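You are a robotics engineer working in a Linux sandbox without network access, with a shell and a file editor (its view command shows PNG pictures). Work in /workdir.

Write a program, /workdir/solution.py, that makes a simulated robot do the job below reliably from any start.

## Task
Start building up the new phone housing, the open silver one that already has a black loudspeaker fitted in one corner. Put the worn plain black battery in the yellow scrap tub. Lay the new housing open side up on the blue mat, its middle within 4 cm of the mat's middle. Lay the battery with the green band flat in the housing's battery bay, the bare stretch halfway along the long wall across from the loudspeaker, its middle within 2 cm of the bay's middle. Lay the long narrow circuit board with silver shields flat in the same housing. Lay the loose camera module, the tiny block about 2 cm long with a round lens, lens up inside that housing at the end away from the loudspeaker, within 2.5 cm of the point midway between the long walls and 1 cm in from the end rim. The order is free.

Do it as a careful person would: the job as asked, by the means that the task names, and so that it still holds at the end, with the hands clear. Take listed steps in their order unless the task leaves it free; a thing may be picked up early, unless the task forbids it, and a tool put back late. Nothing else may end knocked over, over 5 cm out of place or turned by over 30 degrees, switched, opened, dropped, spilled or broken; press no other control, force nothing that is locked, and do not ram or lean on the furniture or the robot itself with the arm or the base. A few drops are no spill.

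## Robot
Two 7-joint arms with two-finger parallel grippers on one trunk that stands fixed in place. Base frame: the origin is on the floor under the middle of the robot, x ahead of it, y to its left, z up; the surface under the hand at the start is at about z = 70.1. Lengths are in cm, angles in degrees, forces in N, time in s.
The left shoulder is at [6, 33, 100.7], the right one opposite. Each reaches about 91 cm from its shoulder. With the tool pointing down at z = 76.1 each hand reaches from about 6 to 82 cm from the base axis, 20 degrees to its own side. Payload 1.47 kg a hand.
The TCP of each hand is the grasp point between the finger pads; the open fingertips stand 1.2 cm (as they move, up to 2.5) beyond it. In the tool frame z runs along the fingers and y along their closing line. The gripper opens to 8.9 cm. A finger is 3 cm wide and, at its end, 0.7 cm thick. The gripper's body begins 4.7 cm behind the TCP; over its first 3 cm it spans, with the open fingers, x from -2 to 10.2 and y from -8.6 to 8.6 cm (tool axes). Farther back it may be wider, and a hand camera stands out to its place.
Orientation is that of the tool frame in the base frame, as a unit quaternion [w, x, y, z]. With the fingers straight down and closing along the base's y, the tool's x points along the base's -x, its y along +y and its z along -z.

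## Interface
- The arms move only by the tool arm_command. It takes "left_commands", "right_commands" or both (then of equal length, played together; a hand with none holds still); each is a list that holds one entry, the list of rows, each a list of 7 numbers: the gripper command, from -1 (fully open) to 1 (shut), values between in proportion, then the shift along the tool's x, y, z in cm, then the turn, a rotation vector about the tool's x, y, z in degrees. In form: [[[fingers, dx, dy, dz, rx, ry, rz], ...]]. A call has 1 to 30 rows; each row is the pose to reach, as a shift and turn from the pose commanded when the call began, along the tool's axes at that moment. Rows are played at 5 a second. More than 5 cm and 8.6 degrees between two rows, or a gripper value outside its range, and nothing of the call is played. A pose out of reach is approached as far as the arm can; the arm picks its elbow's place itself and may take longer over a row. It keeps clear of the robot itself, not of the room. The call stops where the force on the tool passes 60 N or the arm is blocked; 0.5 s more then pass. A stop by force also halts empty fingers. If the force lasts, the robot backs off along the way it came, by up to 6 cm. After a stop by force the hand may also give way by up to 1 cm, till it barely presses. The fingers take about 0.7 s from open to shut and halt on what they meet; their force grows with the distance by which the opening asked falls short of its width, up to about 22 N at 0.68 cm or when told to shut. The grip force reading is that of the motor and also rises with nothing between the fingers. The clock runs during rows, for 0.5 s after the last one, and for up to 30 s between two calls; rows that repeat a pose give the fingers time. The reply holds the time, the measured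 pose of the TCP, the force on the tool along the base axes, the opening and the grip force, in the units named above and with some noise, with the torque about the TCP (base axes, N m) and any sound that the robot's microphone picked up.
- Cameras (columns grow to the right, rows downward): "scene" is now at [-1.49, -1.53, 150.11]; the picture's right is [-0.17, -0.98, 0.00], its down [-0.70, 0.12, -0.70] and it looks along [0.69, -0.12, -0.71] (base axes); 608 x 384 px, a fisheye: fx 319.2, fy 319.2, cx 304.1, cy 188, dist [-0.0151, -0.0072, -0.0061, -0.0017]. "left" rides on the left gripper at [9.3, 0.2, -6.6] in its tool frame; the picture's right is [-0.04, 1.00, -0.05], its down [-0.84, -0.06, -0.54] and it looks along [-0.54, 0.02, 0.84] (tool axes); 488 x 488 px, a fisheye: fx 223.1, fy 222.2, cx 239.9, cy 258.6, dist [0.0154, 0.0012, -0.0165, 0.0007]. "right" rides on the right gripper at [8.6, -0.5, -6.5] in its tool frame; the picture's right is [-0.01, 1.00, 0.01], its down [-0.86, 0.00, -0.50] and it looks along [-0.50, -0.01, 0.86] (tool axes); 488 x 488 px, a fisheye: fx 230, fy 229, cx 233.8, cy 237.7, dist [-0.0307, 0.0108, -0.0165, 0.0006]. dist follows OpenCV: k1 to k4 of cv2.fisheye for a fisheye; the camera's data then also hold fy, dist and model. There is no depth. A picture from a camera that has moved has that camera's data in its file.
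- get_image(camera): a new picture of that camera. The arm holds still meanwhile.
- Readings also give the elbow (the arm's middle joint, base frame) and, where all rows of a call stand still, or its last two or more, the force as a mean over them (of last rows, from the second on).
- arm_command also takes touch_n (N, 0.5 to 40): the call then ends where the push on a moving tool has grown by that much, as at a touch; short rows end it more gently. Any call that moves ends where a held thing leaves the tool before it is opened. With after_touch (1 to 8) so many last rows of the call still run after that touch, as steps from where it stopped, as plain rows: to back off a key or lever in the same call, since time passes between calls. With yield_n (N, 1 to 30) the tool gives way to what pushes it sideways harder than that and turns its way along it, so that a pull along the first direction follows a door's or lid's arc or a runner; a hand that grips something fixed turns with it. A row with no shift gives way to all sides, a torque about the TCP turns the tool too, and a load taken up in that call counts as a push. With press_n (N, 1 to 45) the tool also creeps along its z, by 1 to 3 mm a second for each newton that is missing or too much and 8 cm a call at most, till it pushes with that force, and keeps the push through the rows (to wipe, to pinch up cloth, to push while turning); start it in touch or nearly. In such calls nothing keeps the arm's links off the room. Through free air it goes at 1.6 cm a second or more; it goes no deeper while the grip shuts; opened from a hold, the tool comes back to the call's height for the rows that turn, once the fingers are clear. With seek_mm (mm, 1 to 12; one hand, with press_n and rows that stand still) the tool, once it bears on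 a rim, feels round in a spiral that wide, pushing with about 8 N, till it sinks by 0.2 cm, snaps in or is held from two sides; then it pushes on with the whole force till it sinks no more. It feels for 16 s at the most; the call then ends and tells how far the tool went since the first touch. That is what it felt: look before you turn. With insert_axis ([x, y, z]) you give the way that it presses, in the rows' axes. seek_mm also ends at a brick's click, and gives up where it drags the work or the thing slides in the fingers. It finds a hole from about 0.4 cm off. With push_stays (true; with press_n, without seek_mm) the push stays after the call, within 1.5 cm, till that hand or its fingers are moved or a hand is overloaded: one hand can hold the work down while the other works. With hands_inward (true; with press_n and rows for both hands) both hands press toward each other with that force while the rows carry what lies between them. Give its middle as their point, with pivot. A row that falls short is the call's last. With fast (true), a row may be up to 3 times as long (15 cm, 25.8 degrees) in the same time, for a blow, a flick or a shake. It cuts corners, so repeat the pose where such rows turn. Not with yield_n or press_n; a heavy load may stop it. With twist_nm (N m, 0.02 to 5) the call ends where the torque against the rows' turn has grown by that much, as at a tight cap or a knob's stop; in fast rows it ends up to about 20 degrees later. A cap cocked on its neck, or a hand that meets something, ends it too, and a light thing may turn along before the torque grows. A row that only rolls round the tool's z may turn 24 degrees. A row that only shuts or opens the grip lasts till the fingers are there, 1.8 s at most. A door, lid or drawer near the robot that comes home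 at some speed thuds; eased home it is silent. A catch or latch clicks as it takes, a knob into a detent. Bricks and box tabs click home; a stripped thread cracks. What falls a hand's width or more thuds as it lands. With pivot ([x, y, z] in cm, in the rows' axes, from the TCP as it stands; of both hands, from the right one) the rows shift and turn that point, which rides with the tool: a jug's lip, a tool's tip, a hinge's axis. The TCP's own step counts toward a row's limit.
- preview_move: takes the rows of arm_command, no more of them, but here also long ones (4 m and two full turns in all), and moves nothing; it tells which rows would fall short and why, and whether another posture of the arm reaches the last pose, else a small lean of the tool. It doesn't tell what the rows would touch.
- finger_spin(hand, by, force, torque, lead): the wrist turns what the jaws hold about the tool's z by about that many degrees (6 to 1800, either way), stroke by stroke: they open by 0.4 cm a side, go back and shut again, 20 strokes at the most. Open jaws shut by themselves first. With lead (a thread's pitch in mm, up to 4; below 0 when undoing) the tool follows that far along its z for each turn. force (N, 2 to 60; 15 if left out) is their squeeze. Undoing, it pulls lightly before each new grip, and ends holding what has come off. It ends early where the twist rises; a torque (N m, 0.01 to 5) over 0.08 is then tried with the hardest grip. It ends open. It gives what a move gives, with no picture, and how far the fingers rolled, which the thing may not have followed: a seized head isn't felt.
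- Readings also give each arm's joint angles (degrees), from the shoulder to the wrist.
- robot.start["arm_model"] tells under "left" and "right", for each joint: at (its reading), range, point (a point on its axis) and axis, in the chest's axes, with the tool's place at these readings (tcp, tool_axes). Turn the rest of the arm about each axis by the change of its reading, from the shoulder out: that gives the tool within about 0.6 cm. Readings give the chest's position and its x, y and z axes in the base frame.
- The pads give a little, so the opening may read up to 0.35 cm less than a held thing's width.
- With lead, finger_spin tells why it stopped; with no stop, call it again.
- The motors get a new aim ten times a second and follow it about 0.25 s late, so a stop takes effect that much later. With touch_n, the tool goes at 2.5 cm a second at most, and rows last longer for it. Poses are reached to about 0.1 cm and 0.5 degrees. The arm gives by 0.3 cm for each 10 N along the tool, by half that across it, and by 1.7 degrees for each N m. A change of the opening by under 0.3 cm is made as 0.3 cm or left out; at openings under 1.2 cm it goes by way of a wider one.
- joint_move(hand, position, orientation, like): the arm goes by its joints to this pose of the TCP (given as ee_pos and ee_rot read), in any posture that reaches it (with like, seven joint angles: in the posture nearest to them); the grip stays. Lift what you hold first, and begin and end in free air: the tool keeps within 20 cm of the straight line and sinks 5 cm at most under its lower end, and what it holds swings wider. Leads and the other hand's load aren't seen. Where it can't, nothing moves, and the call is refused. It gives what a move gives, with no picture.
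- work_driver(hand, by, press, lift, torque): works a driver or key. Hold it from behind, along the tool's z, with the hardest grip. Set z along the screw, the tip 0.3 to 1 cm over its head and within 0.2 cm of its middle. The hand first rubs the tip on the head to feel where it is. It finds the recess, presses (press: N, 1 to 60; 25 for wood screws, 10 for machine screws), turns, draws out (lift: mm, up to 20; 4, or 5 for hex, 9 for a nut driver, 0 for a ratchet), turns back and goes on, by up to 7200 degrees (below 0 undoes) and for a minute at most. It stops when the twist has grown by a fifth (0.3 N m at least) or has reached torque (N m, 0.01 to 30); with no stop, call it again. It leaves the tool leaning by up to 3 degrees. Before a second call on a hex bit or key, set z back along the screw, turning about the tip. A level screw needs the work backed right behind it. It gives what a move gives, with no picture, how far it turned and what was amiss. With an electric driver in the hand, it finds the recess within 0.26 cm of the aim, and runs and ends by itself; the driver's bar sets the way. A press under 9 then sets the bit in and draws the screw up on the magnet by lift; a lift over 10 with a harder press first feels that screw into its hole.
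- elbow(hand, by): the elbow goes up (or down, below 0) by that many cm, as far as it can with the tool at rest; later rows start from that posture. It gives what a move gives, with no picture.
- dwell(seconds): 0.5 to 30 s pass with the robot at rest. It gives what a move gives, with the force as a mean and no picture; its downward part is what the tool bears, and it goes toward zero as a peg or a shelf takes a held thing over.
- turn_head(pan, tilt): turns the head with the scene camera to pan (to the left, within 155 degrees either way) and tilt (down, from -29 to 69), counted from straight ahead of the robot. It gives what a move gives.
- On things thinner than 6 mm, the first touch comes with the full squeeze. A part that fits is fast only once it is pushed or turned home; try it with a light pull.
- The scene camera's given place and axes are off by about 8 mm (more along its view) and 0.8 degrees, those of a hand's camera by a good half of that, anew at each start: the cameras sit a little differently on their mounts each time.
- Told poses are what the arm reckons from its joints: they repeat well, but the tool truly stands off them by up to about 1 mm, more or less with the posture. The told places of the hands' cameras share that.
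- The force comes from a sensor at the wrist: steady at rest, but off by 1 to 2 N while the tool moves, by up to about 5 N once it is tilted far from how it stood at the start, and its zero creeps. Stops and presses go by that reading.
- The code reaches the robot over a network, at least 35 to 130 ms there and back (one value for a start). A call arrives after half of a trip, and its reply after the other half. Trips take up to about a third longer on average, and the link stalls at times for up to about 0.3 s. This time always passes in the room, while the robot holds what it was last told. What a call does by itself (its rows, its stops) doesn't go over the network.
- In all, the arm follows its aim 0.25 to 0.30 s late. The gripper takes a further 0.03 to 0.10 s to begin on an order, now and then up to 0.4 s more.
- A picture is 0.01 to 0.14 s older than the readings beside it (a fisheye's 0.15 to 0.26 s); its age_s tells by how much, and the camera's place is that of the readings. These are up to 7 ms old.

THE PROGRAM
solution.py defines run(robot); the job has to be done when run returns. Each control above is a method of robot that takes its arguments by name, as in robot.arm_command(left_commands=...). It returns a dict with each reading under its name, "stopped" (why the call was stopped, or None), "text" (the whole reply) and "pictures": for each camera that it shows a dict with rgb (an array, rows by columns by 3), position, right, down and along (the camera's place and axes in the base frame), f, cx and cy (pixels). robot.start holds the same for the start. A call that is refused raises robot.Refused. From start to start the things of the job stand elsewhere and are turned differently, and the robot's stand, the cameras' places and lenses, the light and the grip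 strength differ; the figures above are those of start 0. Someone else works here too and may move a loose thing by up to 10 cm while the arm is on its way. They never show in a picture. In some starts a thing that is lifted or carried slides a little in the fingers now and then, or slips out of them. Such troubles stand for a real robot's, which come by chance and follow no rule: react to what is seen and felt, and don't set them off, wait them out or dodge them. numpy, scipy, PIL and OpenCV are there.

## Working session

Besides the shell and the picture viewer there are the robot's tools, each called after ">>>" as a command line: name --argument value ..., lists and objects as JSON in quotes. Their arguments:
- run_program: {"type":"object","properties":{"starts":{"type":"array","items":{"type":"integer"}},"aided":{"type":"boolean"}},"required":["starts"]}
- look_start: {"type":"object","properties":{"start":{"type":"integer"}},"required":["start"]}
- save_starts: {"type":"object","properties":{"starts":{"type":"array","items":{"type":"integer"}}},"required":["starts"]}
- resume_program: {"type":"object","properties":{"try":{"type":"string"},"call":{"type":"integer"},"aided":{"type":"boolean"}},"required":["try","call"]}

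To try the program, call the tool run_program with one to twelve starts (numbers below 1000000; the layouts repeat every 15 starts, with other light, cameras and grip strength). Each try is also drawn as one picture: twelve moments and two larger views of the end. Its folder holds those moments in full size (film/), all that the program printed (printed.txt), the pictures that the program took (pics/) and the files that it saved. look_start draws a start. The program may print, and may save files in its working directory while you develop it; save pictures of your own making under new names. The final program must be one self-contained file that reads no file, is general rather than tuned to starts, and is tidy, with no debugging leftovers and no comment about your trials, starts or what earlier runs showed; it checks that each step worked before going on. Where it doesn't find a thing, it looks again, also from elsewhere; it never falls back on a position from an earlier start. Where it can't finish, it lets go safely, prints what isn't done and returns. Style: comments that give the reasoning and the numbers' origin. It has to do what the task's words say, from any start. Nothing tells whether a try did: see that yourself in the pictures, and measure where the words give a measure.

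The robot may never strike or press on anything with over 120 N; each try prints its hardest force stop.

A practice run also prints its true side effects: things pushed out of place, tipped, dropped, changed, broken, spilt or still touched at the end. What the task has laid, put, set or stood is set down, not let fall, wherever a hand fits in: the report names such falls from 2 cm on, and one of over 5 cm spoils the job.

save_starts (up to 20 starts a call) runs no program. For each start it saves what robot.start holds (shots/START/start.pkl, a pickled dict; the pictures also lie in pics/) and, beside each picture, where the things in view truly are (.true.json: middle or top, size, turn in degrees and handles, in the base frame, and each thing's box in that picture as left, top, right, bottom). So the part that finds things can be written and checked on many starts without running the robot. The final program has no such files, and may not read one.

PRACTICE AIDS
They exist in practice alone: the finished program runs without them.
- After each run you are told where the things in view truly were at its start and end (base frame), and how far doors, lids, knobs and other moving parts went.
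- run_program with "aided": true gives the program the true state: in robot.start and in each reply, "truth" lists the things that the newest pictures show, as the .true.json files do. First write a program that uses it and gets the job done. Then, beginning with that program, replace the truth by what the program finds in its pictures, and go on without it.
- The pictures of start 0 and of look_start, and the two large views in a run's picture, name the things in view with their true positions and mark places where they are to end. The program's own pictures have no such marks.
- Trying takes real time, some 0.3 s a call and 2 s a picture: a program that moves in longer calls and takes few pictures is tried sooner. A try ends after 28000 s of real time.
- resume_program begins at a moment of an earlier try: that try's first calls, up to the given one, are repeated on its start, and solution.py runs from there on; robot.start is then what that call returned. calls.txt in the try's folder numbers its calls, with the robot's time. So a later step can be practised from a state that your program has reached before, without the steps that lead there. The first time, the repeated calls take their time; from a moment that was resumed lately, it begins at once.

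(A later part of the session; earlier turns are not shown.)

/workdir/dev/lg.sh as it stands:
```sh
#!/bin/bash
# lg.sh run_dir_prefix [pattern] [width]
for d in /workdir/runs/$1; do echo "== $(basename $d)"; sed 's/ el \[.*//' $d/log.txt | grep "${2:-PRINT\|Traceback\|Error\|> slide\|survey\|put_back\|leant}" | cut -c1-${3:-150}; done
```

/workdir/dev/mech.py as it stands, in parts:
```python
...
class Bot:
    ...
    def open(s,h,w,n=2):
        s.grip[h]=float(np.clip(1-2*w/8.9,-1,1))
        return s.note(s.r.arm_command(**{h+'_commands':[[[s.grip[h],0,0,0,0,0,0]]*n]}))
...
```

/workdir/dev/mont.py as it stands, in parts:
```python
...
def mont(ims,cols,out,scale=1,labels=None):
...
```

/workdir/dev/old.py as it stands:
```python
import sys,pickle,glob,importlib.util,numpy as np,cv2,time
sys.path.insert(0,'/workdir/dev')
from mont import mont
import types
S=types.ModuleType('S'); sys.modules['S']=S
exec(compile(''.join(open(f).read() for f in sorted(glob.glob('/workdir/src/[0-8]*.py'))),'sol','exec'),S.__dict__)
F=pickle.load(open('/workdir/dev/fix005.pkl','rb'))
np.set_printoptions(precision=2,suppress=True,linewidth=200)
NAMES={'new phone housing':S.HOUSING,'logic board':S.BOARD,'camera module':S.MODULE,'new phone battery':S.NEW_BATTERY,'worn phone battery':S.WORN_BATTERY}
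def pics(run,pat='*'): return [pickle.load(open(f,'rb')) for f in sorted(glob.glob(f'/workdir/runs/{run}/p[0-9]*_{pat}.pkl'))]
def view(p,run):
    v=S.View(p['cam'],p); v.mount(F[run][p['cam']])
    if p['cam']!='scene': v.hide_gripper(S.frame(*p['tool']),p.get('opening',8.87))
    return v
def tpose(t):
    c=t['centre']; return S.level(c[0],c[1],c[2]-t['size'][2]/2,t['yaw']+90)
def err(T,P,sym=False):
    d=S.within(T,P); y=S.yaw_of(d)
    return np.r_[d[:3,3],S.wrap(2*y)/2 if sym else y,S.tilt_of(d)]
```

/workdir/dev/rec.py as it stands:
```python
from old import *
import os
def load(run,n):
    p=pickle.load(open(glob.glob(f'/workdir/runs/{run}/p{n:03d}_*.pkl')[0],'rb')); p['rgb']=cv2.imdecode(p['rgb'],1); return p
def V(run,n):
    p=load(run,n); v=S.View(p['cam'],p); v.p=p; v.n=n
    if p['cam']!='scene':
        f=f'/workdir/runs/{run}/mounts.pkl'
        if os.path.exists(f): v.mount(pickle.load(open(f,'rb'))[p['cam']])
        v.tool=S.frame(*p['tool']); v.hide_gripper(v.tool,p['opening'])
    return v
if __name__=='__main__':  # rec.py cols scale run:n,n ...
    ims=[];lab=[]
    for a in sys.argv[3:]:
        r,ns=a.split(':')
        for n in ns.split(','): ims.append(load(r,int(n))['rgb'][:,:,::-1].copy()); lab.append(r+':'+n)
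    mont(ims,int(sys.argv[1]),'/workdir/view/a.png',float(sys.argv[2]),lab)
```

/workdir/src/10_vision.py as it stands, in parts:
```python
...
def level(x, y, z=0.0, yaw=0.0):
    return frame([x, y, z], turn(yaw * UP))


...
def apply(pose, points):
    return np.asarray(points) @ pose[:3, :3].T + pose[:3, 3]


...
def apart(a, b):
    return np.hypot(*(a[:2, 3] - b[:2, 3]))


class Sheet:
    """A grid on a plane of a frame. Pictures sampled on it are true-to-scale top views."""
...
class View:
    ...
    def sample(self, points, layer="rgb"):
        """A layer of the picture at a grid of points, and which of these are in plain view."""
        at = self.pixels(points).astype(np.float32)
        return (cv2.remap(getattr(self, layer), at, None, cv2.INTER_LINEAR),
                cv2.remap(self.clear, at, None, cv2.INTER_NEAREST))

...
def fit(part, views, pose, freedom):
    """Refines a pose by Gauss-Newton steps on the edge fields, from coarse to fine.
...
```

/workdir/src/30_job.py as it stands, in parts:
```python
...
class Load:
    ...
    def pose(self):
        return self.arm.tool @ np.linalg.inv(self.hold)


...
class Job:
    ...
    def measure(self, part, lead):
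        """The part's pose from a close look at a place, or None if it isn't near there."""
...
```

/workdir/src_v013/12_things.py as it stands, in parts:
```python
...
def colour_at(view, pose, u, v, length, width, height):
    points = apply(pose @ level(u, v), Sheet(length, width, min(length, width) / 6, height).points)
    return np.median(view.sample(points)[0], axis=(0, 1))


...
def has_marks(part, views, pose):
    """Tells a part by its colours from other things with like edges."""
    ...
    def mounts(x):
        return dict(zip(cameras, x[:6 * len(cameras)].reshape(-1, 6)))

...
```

```bash
cd /workdir; tail -8 runs/014_start0/log.txt | cut -c1-220; dev/lg.sh '014_start8' 'locate\|PRINT\|inhand\|> pick\|> slide\|left the tool\|is_there\|lies_right\|survey\|fit circ\|fit new batt' 150 | sed -n 14,70p
```

```text
 47  79.8 PRINT Stopping: the right hand fell short
 48  84.1       . arm_c r [ 32.15 -38.23 103.03] o 8.87 F [ 0.3  0.5 -0.4] M [-0.08  0.03 -0.01] el [-10. -32. 126.] J [ -5 -43  -5 142  -3  80  -8]
 48  84.1 PRINT Not done: putting the worn battery in the scrap tub (not begun)
 48  84.1 PRINT Not done: laying the new housing on the mat (not begun)
 48  84.1 PRINT Not done: laying the camera module in the housing (not begun)
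 48  84.1 PRINT Not done: laying the circuit board in the housing (not begun)
 48  84.1 PRINT Not done: laying the new battery in its bay (not begun)
 48  84.1 END pics 12 cpu 1.13 {blue silicone mat:{name:blue silicone mat centre:[53.70 14.60 70.30] size:[45.50 30.00 0.50] yaw:-87.00 tilt:0 foot_top_z:[70.10 70.50]} scrap tub:{name:scrap tub top:[87.90 -29.20 70.50] 
118 184.0 PRINT Trying again: the new housing slipped out of the fingers
125 190.8 = locate  new housing -> <40.38 18.75 71.20 y10.8 t0.0> (1.6s) ERR [-0.05 -0.15 -0.05] yaw -0.2 truetilt 0
125 190.8 = lies_right  new housing <40.38 18.75 71.20 y10.8 t0.0> -> False (0.0s) 
128 194.9 > pick  new housing <40.38 18.75 71.20 y10.8 t0.0> left G(-0.5,0,0,7.8) <-0.50 0.00 1.61 y0.0 t0.0>
144 216.7    inhand v35 0.96 change <0.03 0.00 -0.05 y0.0 t0.1> ERR [-0.15  0.01  0.02] yaw 0.4 truetilt 0 | nominal ERR [-0.18  0.    0.08] yaw 0.4 t
154 230.3 = locate  new housing -> <41.20 14.37 71.15 y74.8 t0.0> (1.6s) ERR [-0.15  0.06 -0.1 ] yaw -0.2 truetilt 0
154 230.3 = lies_right  new housing <41.20 14.37 71.15 y74.8 t0.0> -> True (0.0s) 
154 230.3 = locate  new housing -> <41.20 14.37 71.15 y74.8 t0.0> (1.5s) ERR [-0.15  0.06 -0.1 ] yaw -0.2 truetilt 0
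154 230.3 = lies_right  new housing <41.20 14.37 71.15 y74.8 t0.0> -> True (0.0s) 
160 242.0 = locate  camera module -> <53.34 22.50 71.29 y-156.5 t0.0> (4.3s) ERR [0.13 0.16 0.09] yaw -0.5 truetilt 0
160 242.0 = lies_right camera module False local <11.03 -9.58 0.14 y128.7 t0.0> true <11.05 -9.57 -0.05 y129.0 t0.0> 0
163 245.2 > pick  camera module <53.34 22.50 71.29 y-156.5 t0.0> left G(-0.46,0,0,0.92) <-0.46 0.00 2.50 y180.0 t0.0>
176 262.5 = housing_is_there  v43 -> True (0.0s) 
188 275.3 = locate  new housing -> <41.21 14.47 71.16 y75.2 t0.0> (1.6s) ERR [-0.15  0.05 -0.09] yaw 0.2 truetilt 0
188 275.3 = lies_right  new housing <41.21 14.47 71.16 y75.2 t0.0> -> True (0.0s) 
188 275.3 = locate  camera module -> <42.52 19.22 71.36 y166.7 t0.0> (0.4s) ERR [0.06 0.1  0.06] yaw 1.7 truetilt 0
188 275.3 = lies_right camera module True local <4.93 -0.05 0.20 y91.5 t0.0> true <4.88 -0.04 0.05 y90.0 t0.0> 0
188 275.3 = locate  new housing -> <41.21 14.47 71.16 y75.2 t0.0> (1.5s) ERR [-0.15  0.05 -0.09] yaw 0.2 truetilt 0
188 275.3 = lies_right  new housing <41.21 14.47 71.16 y75.2 t0.0> -> True (0.0s) 
195 292.6    fit circuit board [v46 v47] 4 -> [0.84 <64.11 -1.95 71.11 y144.4 t0.0>] moved 0.05 ERR [-0.04  0.03  0.16] yaw 0.4 truetilt 0
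195 292.6    fit circuit board [v46 v47] 6 -> [0.85 <64.11 -1.95 71.08 y144.3 t2.8>] moved 0.01 ERR [-0.04  0.03  0.13] yaw 0.3 truetilt 0
195 292.6 = locate  circuit board -> <64.11 -1.95 71.11 y144.4 t0.0> (6.0s) ERR [-0.04  0.03  0.16] yaw 0.4 truetilt 0
195 292.6 = lies_right circuit board False local <-10.00 -26.34 -0.05 y69.2 t0.0> true <-10.04 -26.29 -0.30 y69.0 t0.0> 0
195 292.6 > pick  circuit board <64.11 -1.95 71.11 y144.4 t0.0> left G(0.3,-0.87,0,1.75) <0.30 -0.87 2.52 y180.0 t0.0>
200 304.0    fit circuit board [v48] 3 -> [0.79 <64.00 -2.03 71.11 y144.3 t0.0>] moved 0.14 ERR [0.01 0.16 0.16] yaw 0.3 truetilt 0
200 304.0    fit circuit board/o [v48] 3 -> [0.33 <63.82 -2.06 71.11 y146.8 t0.0>] moved 0.31 ERR [0.13 0.29 0.16] yaw 2.8 truetilt 0
210 318.5    inhand v50 0.67 change <0.00 0.00 0.02 y0.0 t0.0> ERR [-0.2  -0.07  0.12] yaw 0.3 truetilt 0 | nominal ERR [-0.2  -0.07  0.1 ] yaw 0.3 tr
210 318.5 = housing_is_there  v50 -> True (0.0s) 
220 329.8 = locate  new housing -> <41.79 14.45 71.28 y73.8 t0.0> (1.7s) ERR [-0.05 -0.    0.03] yaw -0.2 truetilt 0
220 329.8 = lies_right  new housing <41.79 14.45 71.28 y73.8 t0.0> -> True (0.0s) 
220 329.8    fit circuit board/o [v51 v52] 4 -> [0.61 <38.73 12.14 71.44 y-105.6 t0.0>] moved 0.10 ERR [-5.44  3.51 -0.01] yaw 0.4 truetilt 5
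220 329.8    fit circuit board/o [v51 v52] 6 -> [0.60 <38.74 12.25 71.15 y-103.4 t20.8>] moved 0.11 ERR [-5.33  3.53 -0.3 ] yaw 2.6 truetilt 5
220 329.8    fit circuit board/o [v51 v52] 4 -> [0.74 <41.56 27.08 71.56 y7.4 t0.0>] moved 0.06 ERR [9.71 4.91 0.11] yaw -66.6 truetilt 5
220 329.8    fit circuit board/o [v51 v52] 6 -> [0.72 <41.79 26.85 71.85 y10.5 t11.8>] moved 0.33 ERR [9.54 4.62 0.4 ] yaw -63.5 truetilt 5
220 329.8    fit circuit board/o [v51 v52] 4 -> [0.48 <43.70 16.52 72.24 y73.1 t0.0>] moved 0.13 ERR [ 0.14 -0.06  0.79] yaw -0.9 truetilt 5
220 329.8    fit circuit board/o [v51 v52] 6 -> [0.56 <43.83 16.26 72.23 y74.5 t39.9>] moved 0.28 ERR [-0.07 -0.26  0.78] yaw 0.5 truetilt 5
220 329.8    fit circuit board [v51 v52] 4 -> [0.73 <43.61 16.30 71.57 y73.9 t0.0>] moved 0.15 ERR [-0.1  -0.04  0.12] yaw -0.1 truetilt 5
220 329.8    fit circuit board [v51 v52] 6 -> [0.77 <43.60 16.30 71.61 y73.8 t5.2>] moved 0.01 ERR [-0.09 -0.03  0.16] yaw -0.2 truetilt 5
220 329.8 = locate  circuit board -> <43.60 16.30 71.61 y73.8 t5.2> (1.7s) ERR [-0.09 -0.03  0.16] yaw -0.2 truetilt 5
220 329.8 = lies_right circuit board True local <2.28 -1.22 0.33 y0.1 t5.2> true <2.32 -1.21 0.20 y0.0 t0.0> 5
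220 329.8 = locate  new housing -> <41.79 14.45 71.28 y73.8 t0.0> (1.6s) ERR [-0.05 -0.    0.03] yaw -0.2 truetilt 0
220 329.8 = lies_right  new housing <41.79 14.45 71.28 y73.8 t0.0> -> True (0.0s) 
227 345.6    fit new battery [v53 v54] 4 -> [0.94 <85.61 -7.41 71.05 y26.7 t0.0>] moved 0.07 ERR [-0.13 -0.06  0.1 ] yaw -0.3 truetilt 0
227 345.6    fit new battery [v53 v54] 6 -> [0.94 <85.61 -7.42 71.06 y26.7 t1.4>] moved 0.01 ERR [-0.14 -0.06  0.11] yaw -0.3 truetilt 0
227 345.6 = locate  new battery -> <85.61 -7.41 71.05 y26.7 t0.0> (1.7s) ERR [-0.13 -0.06  0.1 ] yaw -0.3 truetilt 0
227 345.6 = lies_right new battery False local <-8.76 -48.18 -0.22 y-47.1 t0.0> true <-8.86 -48.21 -0.30 y-47.0 t0.0> 0
227 345.6 > pick  new battery <85.61 -7.41 71.05 y26.7 t0.0> right G(0,0,0,4.2) <-0.53 0.00 2.79 y0.0 t40.0>
231 351.3    fit new battery [v55] 3 -> [0.92 <85.57 -7.43 71.05 y26.8 t0.0>] moved 0.05 ERR [-0.18 -0.05  0.1 ] yaw -0.2 truetilt 0
231 351.3    fit new battery/o [v55] 3 -> [-0.09 <84.53 -6.50 71.05 y27.3 t0.0>] moved 1.42 ERR [-0.68  1.25  0.1 ] yaw 0.3 truetilt 0
242 369.3    inhand v57 0.85 change <0.03 0.00 -0.00 y-0.0 t0.4> ERR [-0.08 -0.09  0.01] yaw -0.2 truetilt 0 | nominal ERR [-0.11 -0.09  0.01] yaw -0.
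242 369.3 = housing_is_there  v57 -> True (0.0s) 
254 386.2 = locate  new housing -> <41.77 14.47 71.27 y73.8 t0.0> (1.7s) ERR [-0.04  0.02  0.02] yaw -0.2 truetilt 0
254 386.2 = lies_right  new housing <41.77 14.47 71.27 y73.8 t0.0> -> True (0.0s) 
254 386.2    fit new battery/o [v58 v59] 4 -> [0.49 <39.73 13.69 71.93 y-105.2 t0.0>] moved 0.43 ERR [-0.45  0.46  0.58] yaw 0.8 truetilt 0
254 386.2    fit new battery [v58 v59] 4 -> [0.55 <40.17 13.62 72.52 y-108.4 t0.0>] moved 0.13 ERR [-0.4   0.02  1.17] yaw -2.4 truetilt 0
254 386.2    fit new battery [v58 v59] 6 -> [0.82 <40.19 13.85 71.43 y-106.3 t6.5>] moved 0.24 ERR [-0.17  0.06  0.08] yaw -0.3 truetilt 0
254 386.2 = locate  new battery -> <40.19 13.85 71.43 y-106.3 t6.5> (0.5s) ERR [-0.17  0.06  0.08] yaw -0.3 truetilt 0
```

```bash
cd /workdir && sed 's/ el \[.*//' runs/014_start12/log.txt | awk '/> pick/{f=1} f{print; n++} n>42{exit}' | cut -c1-170; grep find_tubs runs/014_start12/log.txt | head -3 | cut -c1-200; tail -1 runs/014_start12/log.txt
```

```text
 73 120.7 > pick  worn battery <54.08 -9.39 71.47 y-166.6 t0.0> right G(0,0,0,4.2) <0.00 0.00 2.38 y180.0 t0.0>
 74 123.2       . arm_c r [54.03 -9.42 80.4 ] o 5.27 F [ 0.3 -0.1  0.3] M [ 0.01  0.03 -0.01]
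 75 126.5       . arm_c r [54.12 -9.37 75.63] o 5.27 F [ 0.  -0.2  0.6] M [ 0.04 -0.01  0.  ]
 75 126.5 = feel right <54.08 -9.39 75.69 y13.4 t0.0> -> -0.06 (0.0s) 
 77 127.6    fit worn battery [v20] 3 -> [0.95 <54.07 -9.38 71.47 y-166.8 t0.0>] moved 0.01 ERR [0.04 0.07 0.02] yaw -0.8 truetilt 0
 77 127.6    fit worn battery/o [v20] 3 -> [0.94 <54.04 -9.39 71.47 y-166.7 t0.0>] moved 0.04 ERR [0.08 0.07 0.02] yaw -0.7 truetilt 0
 78 130.7       . arm_c r [54.05 -9.4  73.7 ] o 5.27 F [0.3 0.  0.5] M [ 0.    0.   -0.01]
 78 130.7 = feel right <54.08 -9.39 73.69 y13.4 t0.0> -> 0.01 (0.0s) 
 79 131.5       . arm_c r [54.05 -9.38 73.67] o 5.37 F [-3.3 -0.8  8.1] M [-0.05  0.11 -0.07]
 80 132.4       . arm_c r [54.05 -9.39 73.68] o 5.30 F [-2.2 -0.4  6. ] M [ 0.01  0.09 -0.02]
 81 134.2       . arm_c r [54.19 -9.4  73.83] o 4.22 F [-0.9 -0.7  8.5] M [0.   0.11 0.02]
 83 135.3 > carry  <58.70 -33.96 71.54 y170.5 t0.0> 76.79
 84 137.5       . arm_c r [54.02 -9.41 78.76] o 4.22 F [ 0.2  0.1 -0.3] M [-0.02  0.03 -0.01]
 85 140.7       . arm_c r [ 58.81 -33.88  79.25] o 4.22 F [ 0.3  0.2 -0.2] M [-0.01  0.03  0.  ]
 87 141.8    inhand v22 0.93 change <0.11 -0.00 -0.05 y0.0 t0.4> ERR [ 0.01  0.01 -0.05] yaw 0.1 truetilt 0 | nominal ERR [-0.1   0.01 -0.  ] yaw 0.1 truetilt 0
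 87 141.8 = tub_is_there  v22 -> True (0.0s) 
 87 141.8 > carry  <58.70 -33.96 76.79 y170.5 t0.0> 76.79
 88 143.1       . arm_c r [ 58.68 -34.02  79.19] o 4.22 F [ 0.2  0.2 -0.2] M [-0.03  0.03  0.  ]
 88 143.1 > lower  <58.70 -33.96 72.54 y170.5 t0.0> 0.80 0
 89 145.9       . arm_c r [ 58.73 -33.94  74.92] o 4.22 F [0.4 0.  0. ] M [ 0.01  0.06 -0.01]
 89 145.9 = feel right <58.70 -33.96 74.92 y-9.5 t0.0> 0 -> -0.00 (0.0s) 
 90 147.4       . arm_c r [ 58.72 -33.94  74.92] o 4.59 F [0.3 0.1 0.4] M [-0.04  0.04 -0.01]
 91 148.8       . arm_c r [ 58.66 -33.93  80.35] o 4.59 F [ 0.1  0.  -0.8] M [ 0.01  0.02 -0.01]
 92 150.6       . arm_c r [ 53.79 -33.84  80.12] o 4.59 F [ 0.3 -0.3 -0.6] M [0.04 0.05 0.01]
 95 153.1       . arm_c r [ 46.85 -33.72  80.13] o 4.59 F [ 0.4  0.1 -0.5] M [-0.01  0.04  0.  ]
 97 154.2 = find_tubs [v23 v24] <58.70 -33.96 71.39 y170.5 t0.0> 40 -> [] (0.0s) 
 98 155.9       . arm_c r [ 46.83 -33.75  80.72] o 4.59 F [ 0.2  0.  -0.7] M [ 0.    0.01 -0.01]
 99 158.6       . arm_c r [ 32.   -38.05 102.96] o 4.59 F [ 0.4 -0.3 -0.9] M [0.04 0.06 0.  ]
100 159.7       . turn_ r [ 32.01 -38.04 102.96] o 4.59 F [ 0.1 -0.3 -0.5] M [0.04 0.   0.  ]
102 160.8 = find_tubs [v?] <65.00 0.00 71.39 y0.0 t0.0> 130 -> [] (0.0s) 
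103 162.3       . turn_ r [ 32.02 -38.06 102.96] o 4.59 F [ 0.1  0.  -0.7] M [ 0.    0.01 -0.01]
105 163.4 = find_tubs [v?] <65.00 0.00 71.39 y0.0 t0.0> 130 -> [[<50.70 -58.93 71.39 y180.0 t0.0> 21.67 12.13]] (0.0s) 
106 166.5       . arm_c r [ 46.49 -56.45  80.05] o 4.59 F [ 0.5  0.1 -0.6] M [-0.01  0.03 -0.01]
109 169.4       . arm_c r [ 40.36 -52.92  80.07] o 4.59 F [ 0.3 -0.2 -0.8] M [0.04 0.02 0.  ]
111 170.5 = find_tubs [v27 v28] <50.70 -58.93 71.39 y180.0 t0.0> 40 -> [] (0.0s) 
112 172.1       . arm_c r [ 40.4  -52.95  80.69] o 4.59 F [ 0.3 -0.1 -0.6] M [0.03 0.03 0.  ]
113 175.1       . arm_c r [ 31.96 -38.09 103.04] o 4.59 F [ 0.6 -0.2 -0.7] M [0.02 0.03 0.01]
114 176.8       . turn_ r [ 31.95 -38.1  103.08] o 4.59 F [ 0.3 -0.1 -0.3] M [ 0.01  0.02 -0.01]
116 177.9 = find_tubs [v?] <65.00 0.00 71.39 y0.0 t0.0> 130 -> [[<45.06 -57.82 71.39 y111.2 t0.0> 19.02 10.00]] (0.0s) 
117 181.1       . arm_c r [ 40.87 -55.16  80.13] o 4.59 F [ 0.1  0.  -0.7] M [ 0.01  0.02 -0.01]
120 184.0       . arm_c r [ 35.06 -51.4   80.11] o 4.59 F [ 0.1 -0.1 -0.3] M [0.03 0.01 0.  ]
122 185.1 = find_tubs [v30 v31] <45.06 -57.82 71.39 y111.2 t0.0> 40 -> [] (0.0s) 
122 185.1 > settle  new housing
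 54 101.3 = find_tubs [v?] <65.00 0.00 71.39 y0.0 t0.0> 130 -> [[<57.00 -32.86 71.39 y170.5 t0.0> 16.81 8.34]] (0.0s) 
 61 108.4 = find_tubs [v14 v15] <57.00 -32.86 71.39 y170.5 t0.0> 40 -> [[<58.70 -33.96 71.39 y-9.5 t0.0> 13.60 8.00]] (0.0s) 
 67 113.3 = find_tubs [v16 v17] <58.70 -33.96 71.39 y-9.5 t0.0> 40 -> [[<58.70 -33.96 71.39 y170.5 t0.0> 13.60 8.00]] (0.0s) 
542 946.9 END pics 144 cpu 130.82 {blue silicone mat:{name:blue silicone mat centre:[52.40 3.20 71.50] size:[45.50 30.00 0.50] yaw:-97.00 tilt:0 foot_top_z:[71.20 71.70]} scrap tub:{name:scrap tub top:[32.00 -37.90 99.70] size:[7.40 13.00] yaw:89.00}}
```

```bash
cd /workdir && tail -16 runs/014_start0/log.txt | head -8 | cut -c1-220;  sed 's/ el \[.*//' runs/014_start8/log.txt | awk '$1>=207 && $1<=214' | grep -v 'fit\|inhand' | cut -c1-150; sed 's/ el \[.*//' runs/014_start8/log.txt | awk '$1>=255 && $1<=345' | grep 'fit circuit board \|fit new battery \|survey\|settle' | head -20 | cut -c1-150; dev/lg.sh '014_start5' 'lies_right [cn][aie].* True\|lies_right  new h' 130;  dev/lg.sh '014_start12' 'lies_right [cn][aie].* True\|PRINT\|> pick\|locate  circ' 130
```

```text
 34  61.6       . arm_c r [75.43  3.62 86.77] o 8.87 F [-0.1  0.3  0. ] M [-0.01  0.01 -0.01] el [ 32. -26. 114.] J [  9  56  33  69 -61  37  54]
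 37  66.2       . arm_c r [60.47  8.21 81.63] o 8.87 F [ 0.   0.2 -0.2] M [-0.03  0.   -0.01] el [ 27. -13. 109.] J [ 40  64  19  49 -53  85 119]
 40  71.9       . arm_c r [62.95  7.58 86.32] o 8.87 F [ 0.8 -0.7 -0.3] M [0.07 0.09 0.03] el [ 33. -27. 112.] J [  3  62  58  65 -46  68 -27]
 43  75.6       . arm_c r [67.75 -0.83 85.73] o 8.87 F [ 0.1  0.  -0.3] M [-0.03  0.    0.  ] el [ 34. -26. 110.] J [  5  67  57  50 -51  83 -95]
 46  78.3       . elbow r [67.78 -0.83 85.69] o 8.87 F [-0.1 -0.1  0. ] M [ 0.01 -0.01  0.  ] el [ 31. -22. 113.] J [  20   56   16   52  -14   73 -107]
 46  78.3    ! right hand out of reach, approached as far as the arm can: row 1
 47  79.8       . arm_c r [68.84  1.88 85.58] o 8.87 F [-0.1  0.3 -0.5] M [-0.06 -0.04  0.  ] el [ 32. -20. 105.] J [ 24  71  14  24  -7  85 -87]
 47  79.8    ! right hand out of reach, approached as far as the arm can: row 4 (row 4: the arm is stretched; short by 0.6 cm and 3.0 degrees)
207 315.4       . arm_c l [44.03 16.24 77.3 ] o 1.79 F [-0.2  0.1  0.1] M [-0.02 -0.04  0.03]
208 317.4       . arm_c l [44.11 16.37 74.86] o 1.79 F [-0.2  0.1  0. ] M [-0.03 -0.06  0.  ]
208 317.4 = feel left <44.08 16.34 74.84 y-104.8 t0.0> -> 0.02 (0.0s) 
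210 318.5 = housing_is_there  v50 -> True (0.0s) 
210 318.5 > carry  <43.16 16.28 72.32 y75.2 t0.0> 72.32
211 319.7       . arm_c l [44.09 16.37 74.86] o 1.79 F [-0.5  0.1  0.1] M [-0.03 -0.07  0.02]
211 319.7 > lower  <43.16 16.28 71.88 y75.2 t0.0> 0.50 0
212 320.7       . arm_c l [44.07 16.3  74.37] o 1.79 F [-0.3  0.1  0. ] M [-0.04 -0.05  0.02]
212 320.7 = feel left <44.08 16.34 74.40 y-104.8 t0.0> 0 -> -0.03 (0.0s) 
213 322.2       . arm_c l [44.06 16.32 74.36] o 2.21 F [-0.3  0.3  0.2] M [-0.06 -0.05  0.01]
214 323.6       . arm_c l [44.02 16.32 80.3 ] o 2.21 F [-0.3 -0.1  0.1] M [-0.01 -0.06  0.01]
262 397.7 > settle  new housing
269 406.8 > settle  camera module
269 406.8 > settle  circuit board
284 434.8 > survey  3
== 014_start5
105 165.9 = lies_right  new housing <45.49 22.12 74.27 y7.6 t0.0> -> False (0.0s) 
135 204.8 = lies_right  new housing <51.14 5.50 71.47 y70.6 t0.0> -> True (0.0s) 
135 204.8 = lies_right  new housing <51.14 5.50 71.47 y70.6 t0.0> -> True (0.0s) 
168 250.4 = lies_right  new housing <51.11 5.56 71.49 y70.8 t0.0> -> True (0.0s) 
168 250.4 = lies_right camera module True local <4.93 0.05 0.26 y90.3 t0.0> true <5.06 0.05 0.10 y89.0 t0.0> 0
168 250.4 = lies_right  new housing <51.11 5.56 71.49 y70.8 t0.0> -> True (0.0s) 
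198 296.5 = lies_right  new housing <51.13 5.55 71.47 y70.8 t0.0> -> True (0.0s) 
198 296.5 = lies_right circuit board True local <2.28 -1.43 0.28 y0.5 t4.7> true <2.29 -1.43 0.20 y-0.0 t0.0> 5
198 296.5 = lies_right  new housing <51.13 5.55 71.47 y70.8 t0.0> -> True (0.0s) 
233 350.6 = lies_right  new housing <51.12 5.56 71.45 y70.8 t0.0> -> True (0.0s) 
233 350.6 = lies_right new battery True local <-1.06 1.29 -0.05 y-179.5 t0.0> true <-1.06 1.22 0.10 y-0.0 t0.0> 0
247 372.2 = lies_right  new housing <51.14 5.56 71.47 y70.8 t0.0> -> True (0.0s) 
247 372.2 = lies_right  new housing <51.14 5.56 71.47 y70.8 t0.0> -> True (0.0s) 
247 372.2 = lies_right camera module True local <4.97 0.05 0.18 y89.6 t0.0> true <5.06 0.05 0.10 y89.0 t0.0> 0
247 372.2 = lies_right  new housing <51.14 5.56 71.47 y70.8 t0.0> -> True (0.0s) 
247 372.2 = lies_right circuit board True local <2.27 -1.44 0.25 y0.5 t0.0> true <2.29 -1.43 0.20 y-0.0 t0.0> 5
247 372.2 = lies_right  new housing <51.14 5.56 71.47 y70.8 t0.0> -> True (0.0s) 
247 372.2 = lies_right new battery True local <-1.06 1.28 -0.05 y-179.5 t0.0> true <-1.06 1.22 0.10 y-0.0 t0.0> 0
== 014_start12
 73 120.7 > pick  worn battery <54.08 -9.39 71.47 y-166.6 t0.0> right G(0,0,0,4.2) <0.00 0.00 2.38 y180.0 t0.0>
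189 325.9 > pick  new housing <48.16 19.63 74.14 y1.8 t0.0> left G(-0.5,0,0,7.8) <-0.50 0.00 1.61 y0.0 t0.0>
224 384.6 > pick  camera module <65.61 9.30 71.57 y178.0 t0.0> left G(-0.46,0,0,0.92) <-0.46 0.00 2.50 y180.0 t0.0>
249 423.1 = lies_right camera module True local <4.93 -0.05 0.29 y91.2 t0.0> true <4.94 0.05 0.15 y91.0 t0.0> 0
255 438.7 = locate  circuit board -> <82.37 2.47 71.28 y-173.6 t0.0> (6.0s) ERR [-0.06  0.04  0.13] yaw -0.6 truetilt 0
255 438.7 > pick  circuit board <82.37 2.47 71.28 y-173.6 t0.0> left G(0.3,-0.87,0,1.75) <0.67 -0.87 2.92 y180.0 t35.0>
267 461.7 PRINT Trying again: the circuit board slipped out of the fingers
337 588.9 = locate  circuit board -> <67.82 2.81 71.66 y118.7 t0.0> (20.5s) ERR [-0.09  0.03  0.01] yaw -0.3 truetilt 6
337 588.9 > pick  circuit board <67.82 2.81 71.66 y118.7 t0.0> left G(0.3,-0.87,0,1.75) <0.30 -0.87 2.52 y180.0 t0.0>
346 608.0 PRINT Trying again: the fingers didn't close on the circuit board
359 624.8 = locate  circuit board -> <68.20 2.90 71.59 y118.1 t4.9> (1.0s) ERR [-0.09  0.04  0.04] yaw 0.1 truetilt 5
359 624.8 > pick  circuit board <68.20 2.90 71.59 y118.1 t0.0> left G(-3.5,-0.87,0,1.75) <-3.94 -0.87 2.74 y180.0 t10.0>
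383 667.1 = locate  circuit board -> <54.81 4.77 71.66 y69.2 t0.0> (1.3s) ERR [-0.02 -0.02 -0.09] yaw -0.8 truetilt 5
383 667.1 = lies_right circuit board True local <2.20 -1.17 0.27 y0.5 t0.0> true <2.17 -1.20 0.30 y1.0 t0.0> 5
488 837.1 = lies_right camera module True local <4.94 -0.05 0.26 y91.4 t0.0> true <4.94 -0.03 0.15 y90.0 t0.0> 0
488 837.1 = locate  circuit board -> <54.77 4.77 71.75 y69.3 t5.1> (1.6s) ERR [-0.04  0.02  0.  ] yaw -0.7 truetilt 5
488 837.1 = lies_right circuit board True local <2.20 -1.16 0.33 y0.5 t5.1> true <2.17 -1.20 0.30 y1.0 t0.0> 5
542 946.9 PRINT Not done: putting the worn battery in the scrap tub (the yellow tub isn't to be found)
542 946.9 PRINT Not done: laying the new battery in its bay (the new battery isn't to be found)
```

```bash
cd /workdir && sed 's/ el \[.*//' runs/014_start8/log.txt | awk '$1>=262 && $1<=395' | grep 'fit ' | grep -v '/o' | head -6 | cut -c1-150;  sed 's/ el \[.*//' runs/014_start12/log.txt | awk '$1>=263 && $1<=338' | grep -v '  \. ' | grep -v '/o' | head -20 | cut -c1-150
```

```text
262 397.7    fit worn battery [v60 v61] 4 -> [0.97 <63.78 -28.89 71.46 y-134.0 t0.0>] moved 0.29 ERR [0.08 0.04 0.11] yaw 0.0 truetilt 0
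262 397.7    fit worn battery [v60 v61] 6 -> [0.97 <63.78 -28.90 71.46 y-134.0 t1.0>] moved 0.01 ERR [0.09 0.05 0.11] yaw 0.0 truetilt 0
269 406.8    fit camera module [v62 v63] 4 -> [0.84 <43.16 19.15 71.56 y164.7 t0.0>] moved 0.01 ERR [-0.    0.15  0.26] yaw 0.7 truetilt 0
348 542.0    fit circuit board [v87 v88] 4 -> [0.46 <52.80 19.83 71.36 y-89.7 t0.0>] moved 0.19 ERR [ 5.84 -7.9  -0.09] yaw 16.3 truetilt 5
348 542.0    fit circuit board [v87 v88] 6 -> [0.46 <52.76 19.80 71.29 y-89.9 t4.1>] moved 0.06 ERR [ 5.79 -7.87 -0.16] yaw 16.1 truetilt 5
354 549.9    fit new battery [v89 v90] 4 -> [0.54 <40.19 13.61 72.52 y-108.4 t0.0>] moved 0.25 ERR [-0.41  0.    1.17] yaw -2.4 truetilt 0
265 456.7 > carry  <54.52 4.96 71.45 y68.2 t0.0> 75.09
267 461.7    ! stopped in row 11 (left hand): the held thing left the tool; the commanded pose is now the measured one
267 461.7 PRINT Trying again: the circuit board slipped out of the fingers
269 465.9    ! left hand out of reach, approached as far as the arm can: row 1
275 472.3 = locate  new housing -> <52.33 3.36 71.40 y68.2 t0.0> (1.7s) ERR [-0.07  0.05 -0.05] yaw 0.2 truetilt 0
275 472.3 = lies_right  new housing <52.33 3.36 71.40 y68.2 t0.0> -> True (0.0s) 
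281 480.4    fit circuit board [v70 v71] 4 -> [0.56 <67.76 2.82 71.60 y118.4 t0.0>] moved 0.10 ERR [-0.05  0.08 -0.05] yaw -0.6 truetilt 6
281 480.4    fit circuit board [v70 v71] 4 -> [0.56 <67.76 2.82 71.60 y118.4 t0.0>] moved 0.13 ERR [-0.05  0.08 -0.05] yaw -0.6 truetilt 6
281 480.4    fit circuit board [v70 v71] 4 -> [0.49 <76.45 17.53 72.65 y-94.4 t0.0>] moved 0.62 ERR [  8.61 -14.66   1.  ] yaw -33.4 truetilt 6
281 480.4    fit circuit board [v70 v71] 6 -> [0.49 <76.63 18.13 72.01 y-93.0 t8.0>] moved 0.63 ERR [  9.04 -15.11   0.36] yaw -32.0 truetilt 6
284 487.5    fit circuit board [v70 v71] 4 -> [0.56 <67.76 2.82 71.60 y118.4 t0.0>] moved 0.10 ERR [-0.05  0.08 -0.05] yaw -0.6 truetilt 6
284 487.5    fit circuit board [v70 v71] 4 -> [0.47 <76.60 17.77 72.30 y-94.4 t0.0>] moved 0.99 ERR [  8.74 -14.9    0.65] yaw -33.4 truetilt 6
284 487.5    fit circuit board [v70 v71] 6 -> [0.49 <77.00 18.69 71.29 y-92.8 t4.8>] moved 1.01 ERR [  9.35 -15.7   -0.36] yaw -31.8 truetilt 6
284 487.5    fit circuit board [v70 v71] 4 -> [0.56 <67.76 2.82 71.60 y118.4 t0.0>] moved 0.13 ERR [-0.05  0.08 -0.05] yaw -0.6 truetilt 6
290 498.9    fit circuit board [v73 v74] 4 -> [0.52 <63.55 16.98 74.61 y-97.6 t0.0>] moved 0.10 ERR [14.37 -3.11  2.96] yaw -36.6 truetilt 6
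290 498.9    fit circuit board [v73 v74] 6 -> [0.52 <63.32 16.91 74.28 y-95.8 t19.7>] moved 0.24 ERR [14.43 -2.87  2.63] yaw -34.8 truetilt 6
290 498.9 > survey  3
310 538.8    ! right hand out of reach, approached as far as the arm can: row 1
326 564.1    ! right hand out of reach, approached as far as the arm can: row 1
331 581.1    ! left hand out of reach, approached as far as the arm can: row 1
```

```bash
cd /workdir/dev && cat > top.py <<'EOF'
# top.py cols size_cm cell  run:n,n@name ...  -> rectified top views around true pose of a thing
from rec import *
KEY={'h':'new phone housing','b':'logic board','m':'camera module','n':'new phone battery','w':'worn phone battery'}
ims=[];lab=[]
L,W=map(float,sys.argv[2].split('x'))
for a in sys.argv[4:]:
    a,k=a.split('@'); r,ns=a.split(':')
    for n in ns.split(','):
        v=V(r,int(n)); T=tpose(v.p['truth'][KEY[k]])
        ims.append(v.sample(S.apply(T,S.Sheet(L,W,float(sys.argv[3]),0.2).points))[0][::-1,:,::-1].clip(0,255).astype(np.uint8).copy()); lab.append(r+':'+n)
mont(ims,int(sys.argv[1]),'/workdir/view/a.png',1.0,lab)
EOF
python3 top.py 3 19x11 0.045 014_start8:62,63,59@h 014_start12:70,71@b 014_start5:50@h
```

```text
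(no output)
```

View /workdir/view/a.png

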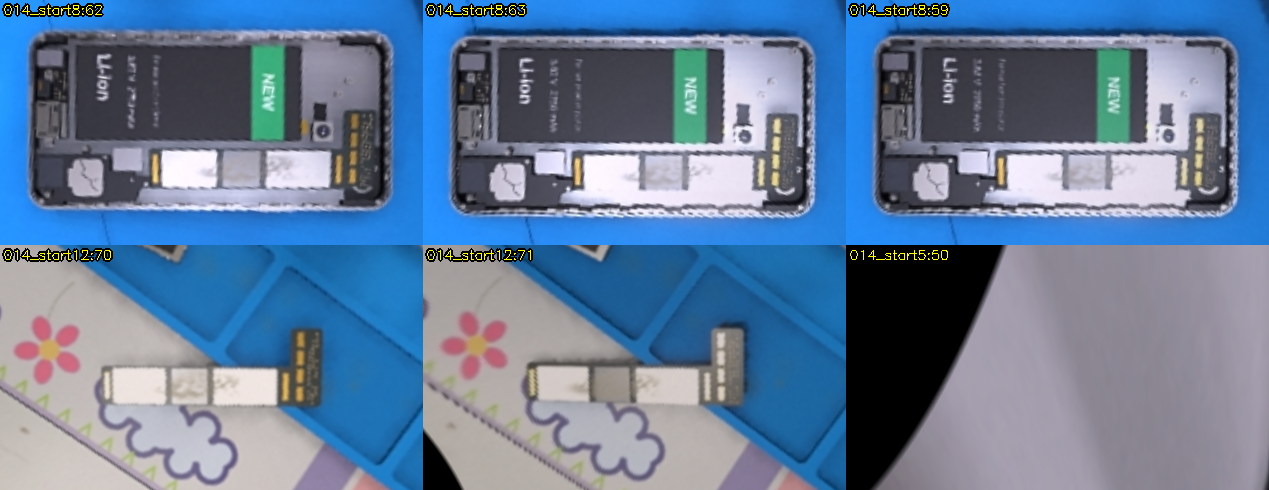

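```bash
cd /workdir/dev && cat > t7.py <<'EOF'
# t7.py parts(hbmnw) runs... : measure() on recorded close pairs
from rec import *
import re
KEY={'h':'new phone housing','b':'logic board','m':'camera module','n':'new phone battery','w':'worn phone battery'}
def pairs(run):
    L=open(f'/workdir/runs/{run}/log.txt').read()
    m=re.findall(r'= find_mat .*-> \[<(\S+) (\S+) (\S+) y(\S+) t\S+> (\S+) (\S+)\]',L)[-1]; m=list(map(float,m))
    ps=sorted({(int(a),int(b)) for a,b in re.findall(r'\[v(\d+) v(\d+)\]',L)})
    return S.level(*m[:4]),m[4:],ps
def job_for(mat,size,views):
    j=S.Job.__new__(S.Job); j.mat=mat; j.mat_size=size; j.bench=mat[2,3]-.25; j.seen={}; j.look_closely=lambda *a,**k:views
    return j
def cases(runs,keys):
    for run in runs:
        mat,size,ps=pairs(run); done=[]
        for a,b in ps:
            vs=[V(run,a),V(run,b)]; c=vs[0].pose[:3,3]*.64+vs[1].pose[:3,3]*.36
            tr=vs[1].p['truth']; sig=np.r_[c[:2]/3,np.ravel([tr[n]['centre'][:2] if np.hypot(*(np.array(tr[n]['centre'][:2])-c[:2]))<18 else (0,0) for n in KEY.values()])]
            if any(abs(sig-d).max()<.5 for d in done): continue
            done.append(sig)
            for k in keys:
                T=tpose(tr[KEY[k]]); yield run,a,k,NAMES[KEY[k]],T,np.hypot(*(T[:2,3]-c[:2])),c,job_for(mat,size,vs),vs,tr[KEY[k]]['tilt']
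def runs_of(args): return [os.path.basename(d) for a in args for d in sorted(glob.glob('/workdir/runs/'+a)) if os.path.exists(d+'/mounts.pkl')]
if __name__=='__main__':
    rng=np.random.default_rng(0); fit=S.fit; log=[]
    def f(p,v,q,fr):
        r=fit(p,v,q,fr); log.append((p.on_blue,r)); return r
    S.fit=f; out={}; t0=time.time()
    for run,a,k,part,T,d,c,j,vs,tilt in cases(runs_of(sys.argv[2:]),sys.argv[1]):
        o=out.setdefault(k,dict(sc=[],e=[],neg=0,fs=[]))
        if d<7: lead=T@S.level(*rng.normal(0,.15,2),0,rng.normal(0,1.5)); lead[2,3]=j.mat[2,3]+3*(T[2,3]>j.bench+2)
        else: lead=S.level(*c[:2],j.mat[2,3],rng.uniform(0,360))
        j.seen[part]=lead; log.clear(); P=j.measure(part,lead)
        near=[r[0] for b,r in log if S.apart(r[1],T)<.5 and not b]; o['fs']+=[r[0] for b,r in log if S.apart(r[1],T)>1.5 and not b and S.has_marks(part,vs,r[1])]
        e=err(T,P,k in 'nw') if P is not None else None
        if d<7:
            if near: o['sc'].append(max(near))
            if P is None: print('MISS',run,a,k,'tilt',tilt,np.round(max(near+[0]),2),S.has_marks(part,vs,T))
            elif np.hypot(*e[:2])>.3 or abs(e[2])>.35 or abs(e[3])>(8 if k=='m' else 2) or abs(e[4]-tilt)>7: print('OFF',run,a,k,e,'tilt',tilt)
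            else: o['e'].append(e)
        else:
            o['neg']+=1
            if P is not None and np.hypot(*e[:2])>2: print('FALSE',run,a,k,e,[(b,round(float(r[0]),2)) for b,r in log if r[1] is P])
    for k,o in out.items(): print(k,'pos',len(o['e']),'low',np.sort(o['sc'])[:6],'sd',np.std(o['e'],0),'neg',o['neg'],'false',np.sort(o['fs'])[::-1][:5])
    print('%.0fs'%(time.time()-t0))
EOF
timeout 570 python3 t7.py bn '009*' '010*' '014*'
```

```text
FALSE 009_start1 41 b [ -5.8   -3.98   4.35 -17.4   28.93] [(False, 0.63)]
MISS 009_start1 58 b tilt 5 0 True
MISS 009_start1 58 n tilt 2 0.75 True
MISS 009_start2 47 b tilt 5 0.7 True
FALSE 009_start2 49 b [ -2.04 -37.37   3.11 145.17  18.07] [(False, 0.61)]
MISS 009_start2 92 b tilt 5 0.66 True
MISS 009_start2 92 n tilt 0 0 True
MISS 010_start2 85 b tilt 4 0 True
MISS 014_start12 70 b tilt 6 0.56 True
MISS 014_start5 53 b tilt 5 0 True
MISS 014_start8 58 b tilt 5 0 True
MISS 014_start8 81 b tilt 5 0 True
MISS 014_start8 81 n tilt 0 0.62 True
b pos 26 low [0.56 0.66 0.7  0.71 0.72 0.72] sd [0.04 0.07 0.07 0.37 4.73] neg 90 false [0.63 0.62 0.61 0.6  0.6 ]
n pos 26 low [0.62 0.75 0.81 0.82 0.83 0.85] sd [0.07 0.07 0.09 0.51 2.08] neg 95 false [0.63 0.63 0.51 0.43 0.32]
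457s
```

```bash
cd /workdir/dev && cat > t8.py <<'EOF'
from t7 import *
ims=[];lab=[]
for run,a,k,part,T,d,c,j,vs,tilt in cases(runs_of(['009*','010*','014*']),'b'):
    if d<7:
        s,P=S.fit(part,vs,T,S.LYING); r=[]
        for v in vs:
            g=lambda rgb:(min(rgb[0],1.3*rgb[1])-rgb[2])/(rgb.max()+30)
            r+=[g(S.colour_at(v,P,*x,0.2)) for x in ((-4.7,-.85,.2,1),(3.41,-.85,.2,1),(4.02,0,.2,2.8),(-3.2,-.85,1.5,1))]
        if len(lab)<14 and len(ims)%2==0 and (a%3==1 or s<.6):
            for v in vs: ims.append(v.sample(S.apply(P,S.Sheet(11,4.4,.035,0.2).points))[0][::-1,:,::-1].clip(0,255).astype(np.uint8).copy()); lab.append(run[:3]+run[9:]+':%d'%a)
        print(run,a,'%.2f'%s,np.array(r))
mont(ims,4,'/workdir/view/a.png',1.0,lab)
EOF
python3 t8.py | awk 'NR%2==0 || $3<0.62'
```

```text
009_start1 52 0.74 [0.42 0.44 0.43 0.   0.43 0.35 0.39 0.  ]
009_start2 38 0.79 [0.4  0.31 0.17 0.06 0.42 0.09 0.12 0.05]
009_start2 47 0.69 [0.38 0.41 0.4  0.03 0.37 0.39 0.4  0.  ]
009_start2 62 0.69 [0.42 0.4  0.4  0.04 0.35 0.4  0.4  0.05]
009_start2 77 0.69 [0.42 0.4  0.4  0.02 0.35 0.4  0.4  0.  ]
010_start1 36 0.77 [0.38 0.42 0.43 0.04 0.23 0.4  0.44 0.  ]
010_start1 52 0.62 [0.44 0.35 0.31 0.05 0.18 0.33 0.32 0.07]
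010_start1 61 0.60 [0.44 0.34 0.31 0.05 0.14 0.32 0.31 0.07]
010_start1 72 0.80 [0.39 0.41 0.4  0.05 0.36 0.16 0.38 0.04]
010_start2 38 0.78 [0.23 0.4  0.41 0.07 0.4  0.27 0.37 0.04]
010_start2 60 0.69 [0.36 0.38 0.38 0.05 0.25 0.4  0.39 0.04]
010_start2 72 0.69 [0.38 0.39 0.37 0.05 0.21 0.4  0.39 0.05]
014_start12 64 0.79 [0.18 0.42 0.41 0.05 0.1  0.3  0.39 0.05]
014_start12 70 0.56 [0.09 0.45 0.47 0.05 0.16 0.08 0.09 0.05]
014_start12 87 0.65 [0.1  0.44 0.42 0.05 0.27 0.08 0.09 0.05]
014_start5 41 0.82 [0.05 0.37 0.37 0.03 0.26 0.31 0.39 0.03]
014_start5 53 0.69 [0.41 0.39 0.37 0.01 0.4  0.38 0.4  0.03]
014_start8 51 0.70 [ 0.38  0.4   0.4  -0.    0.39  0.2   0.26 -0.  ]
014_start8 81 0.70 [ 0.41  0.42  0.41 -0.07  0.41 -0.01  0.   -0.07]
```

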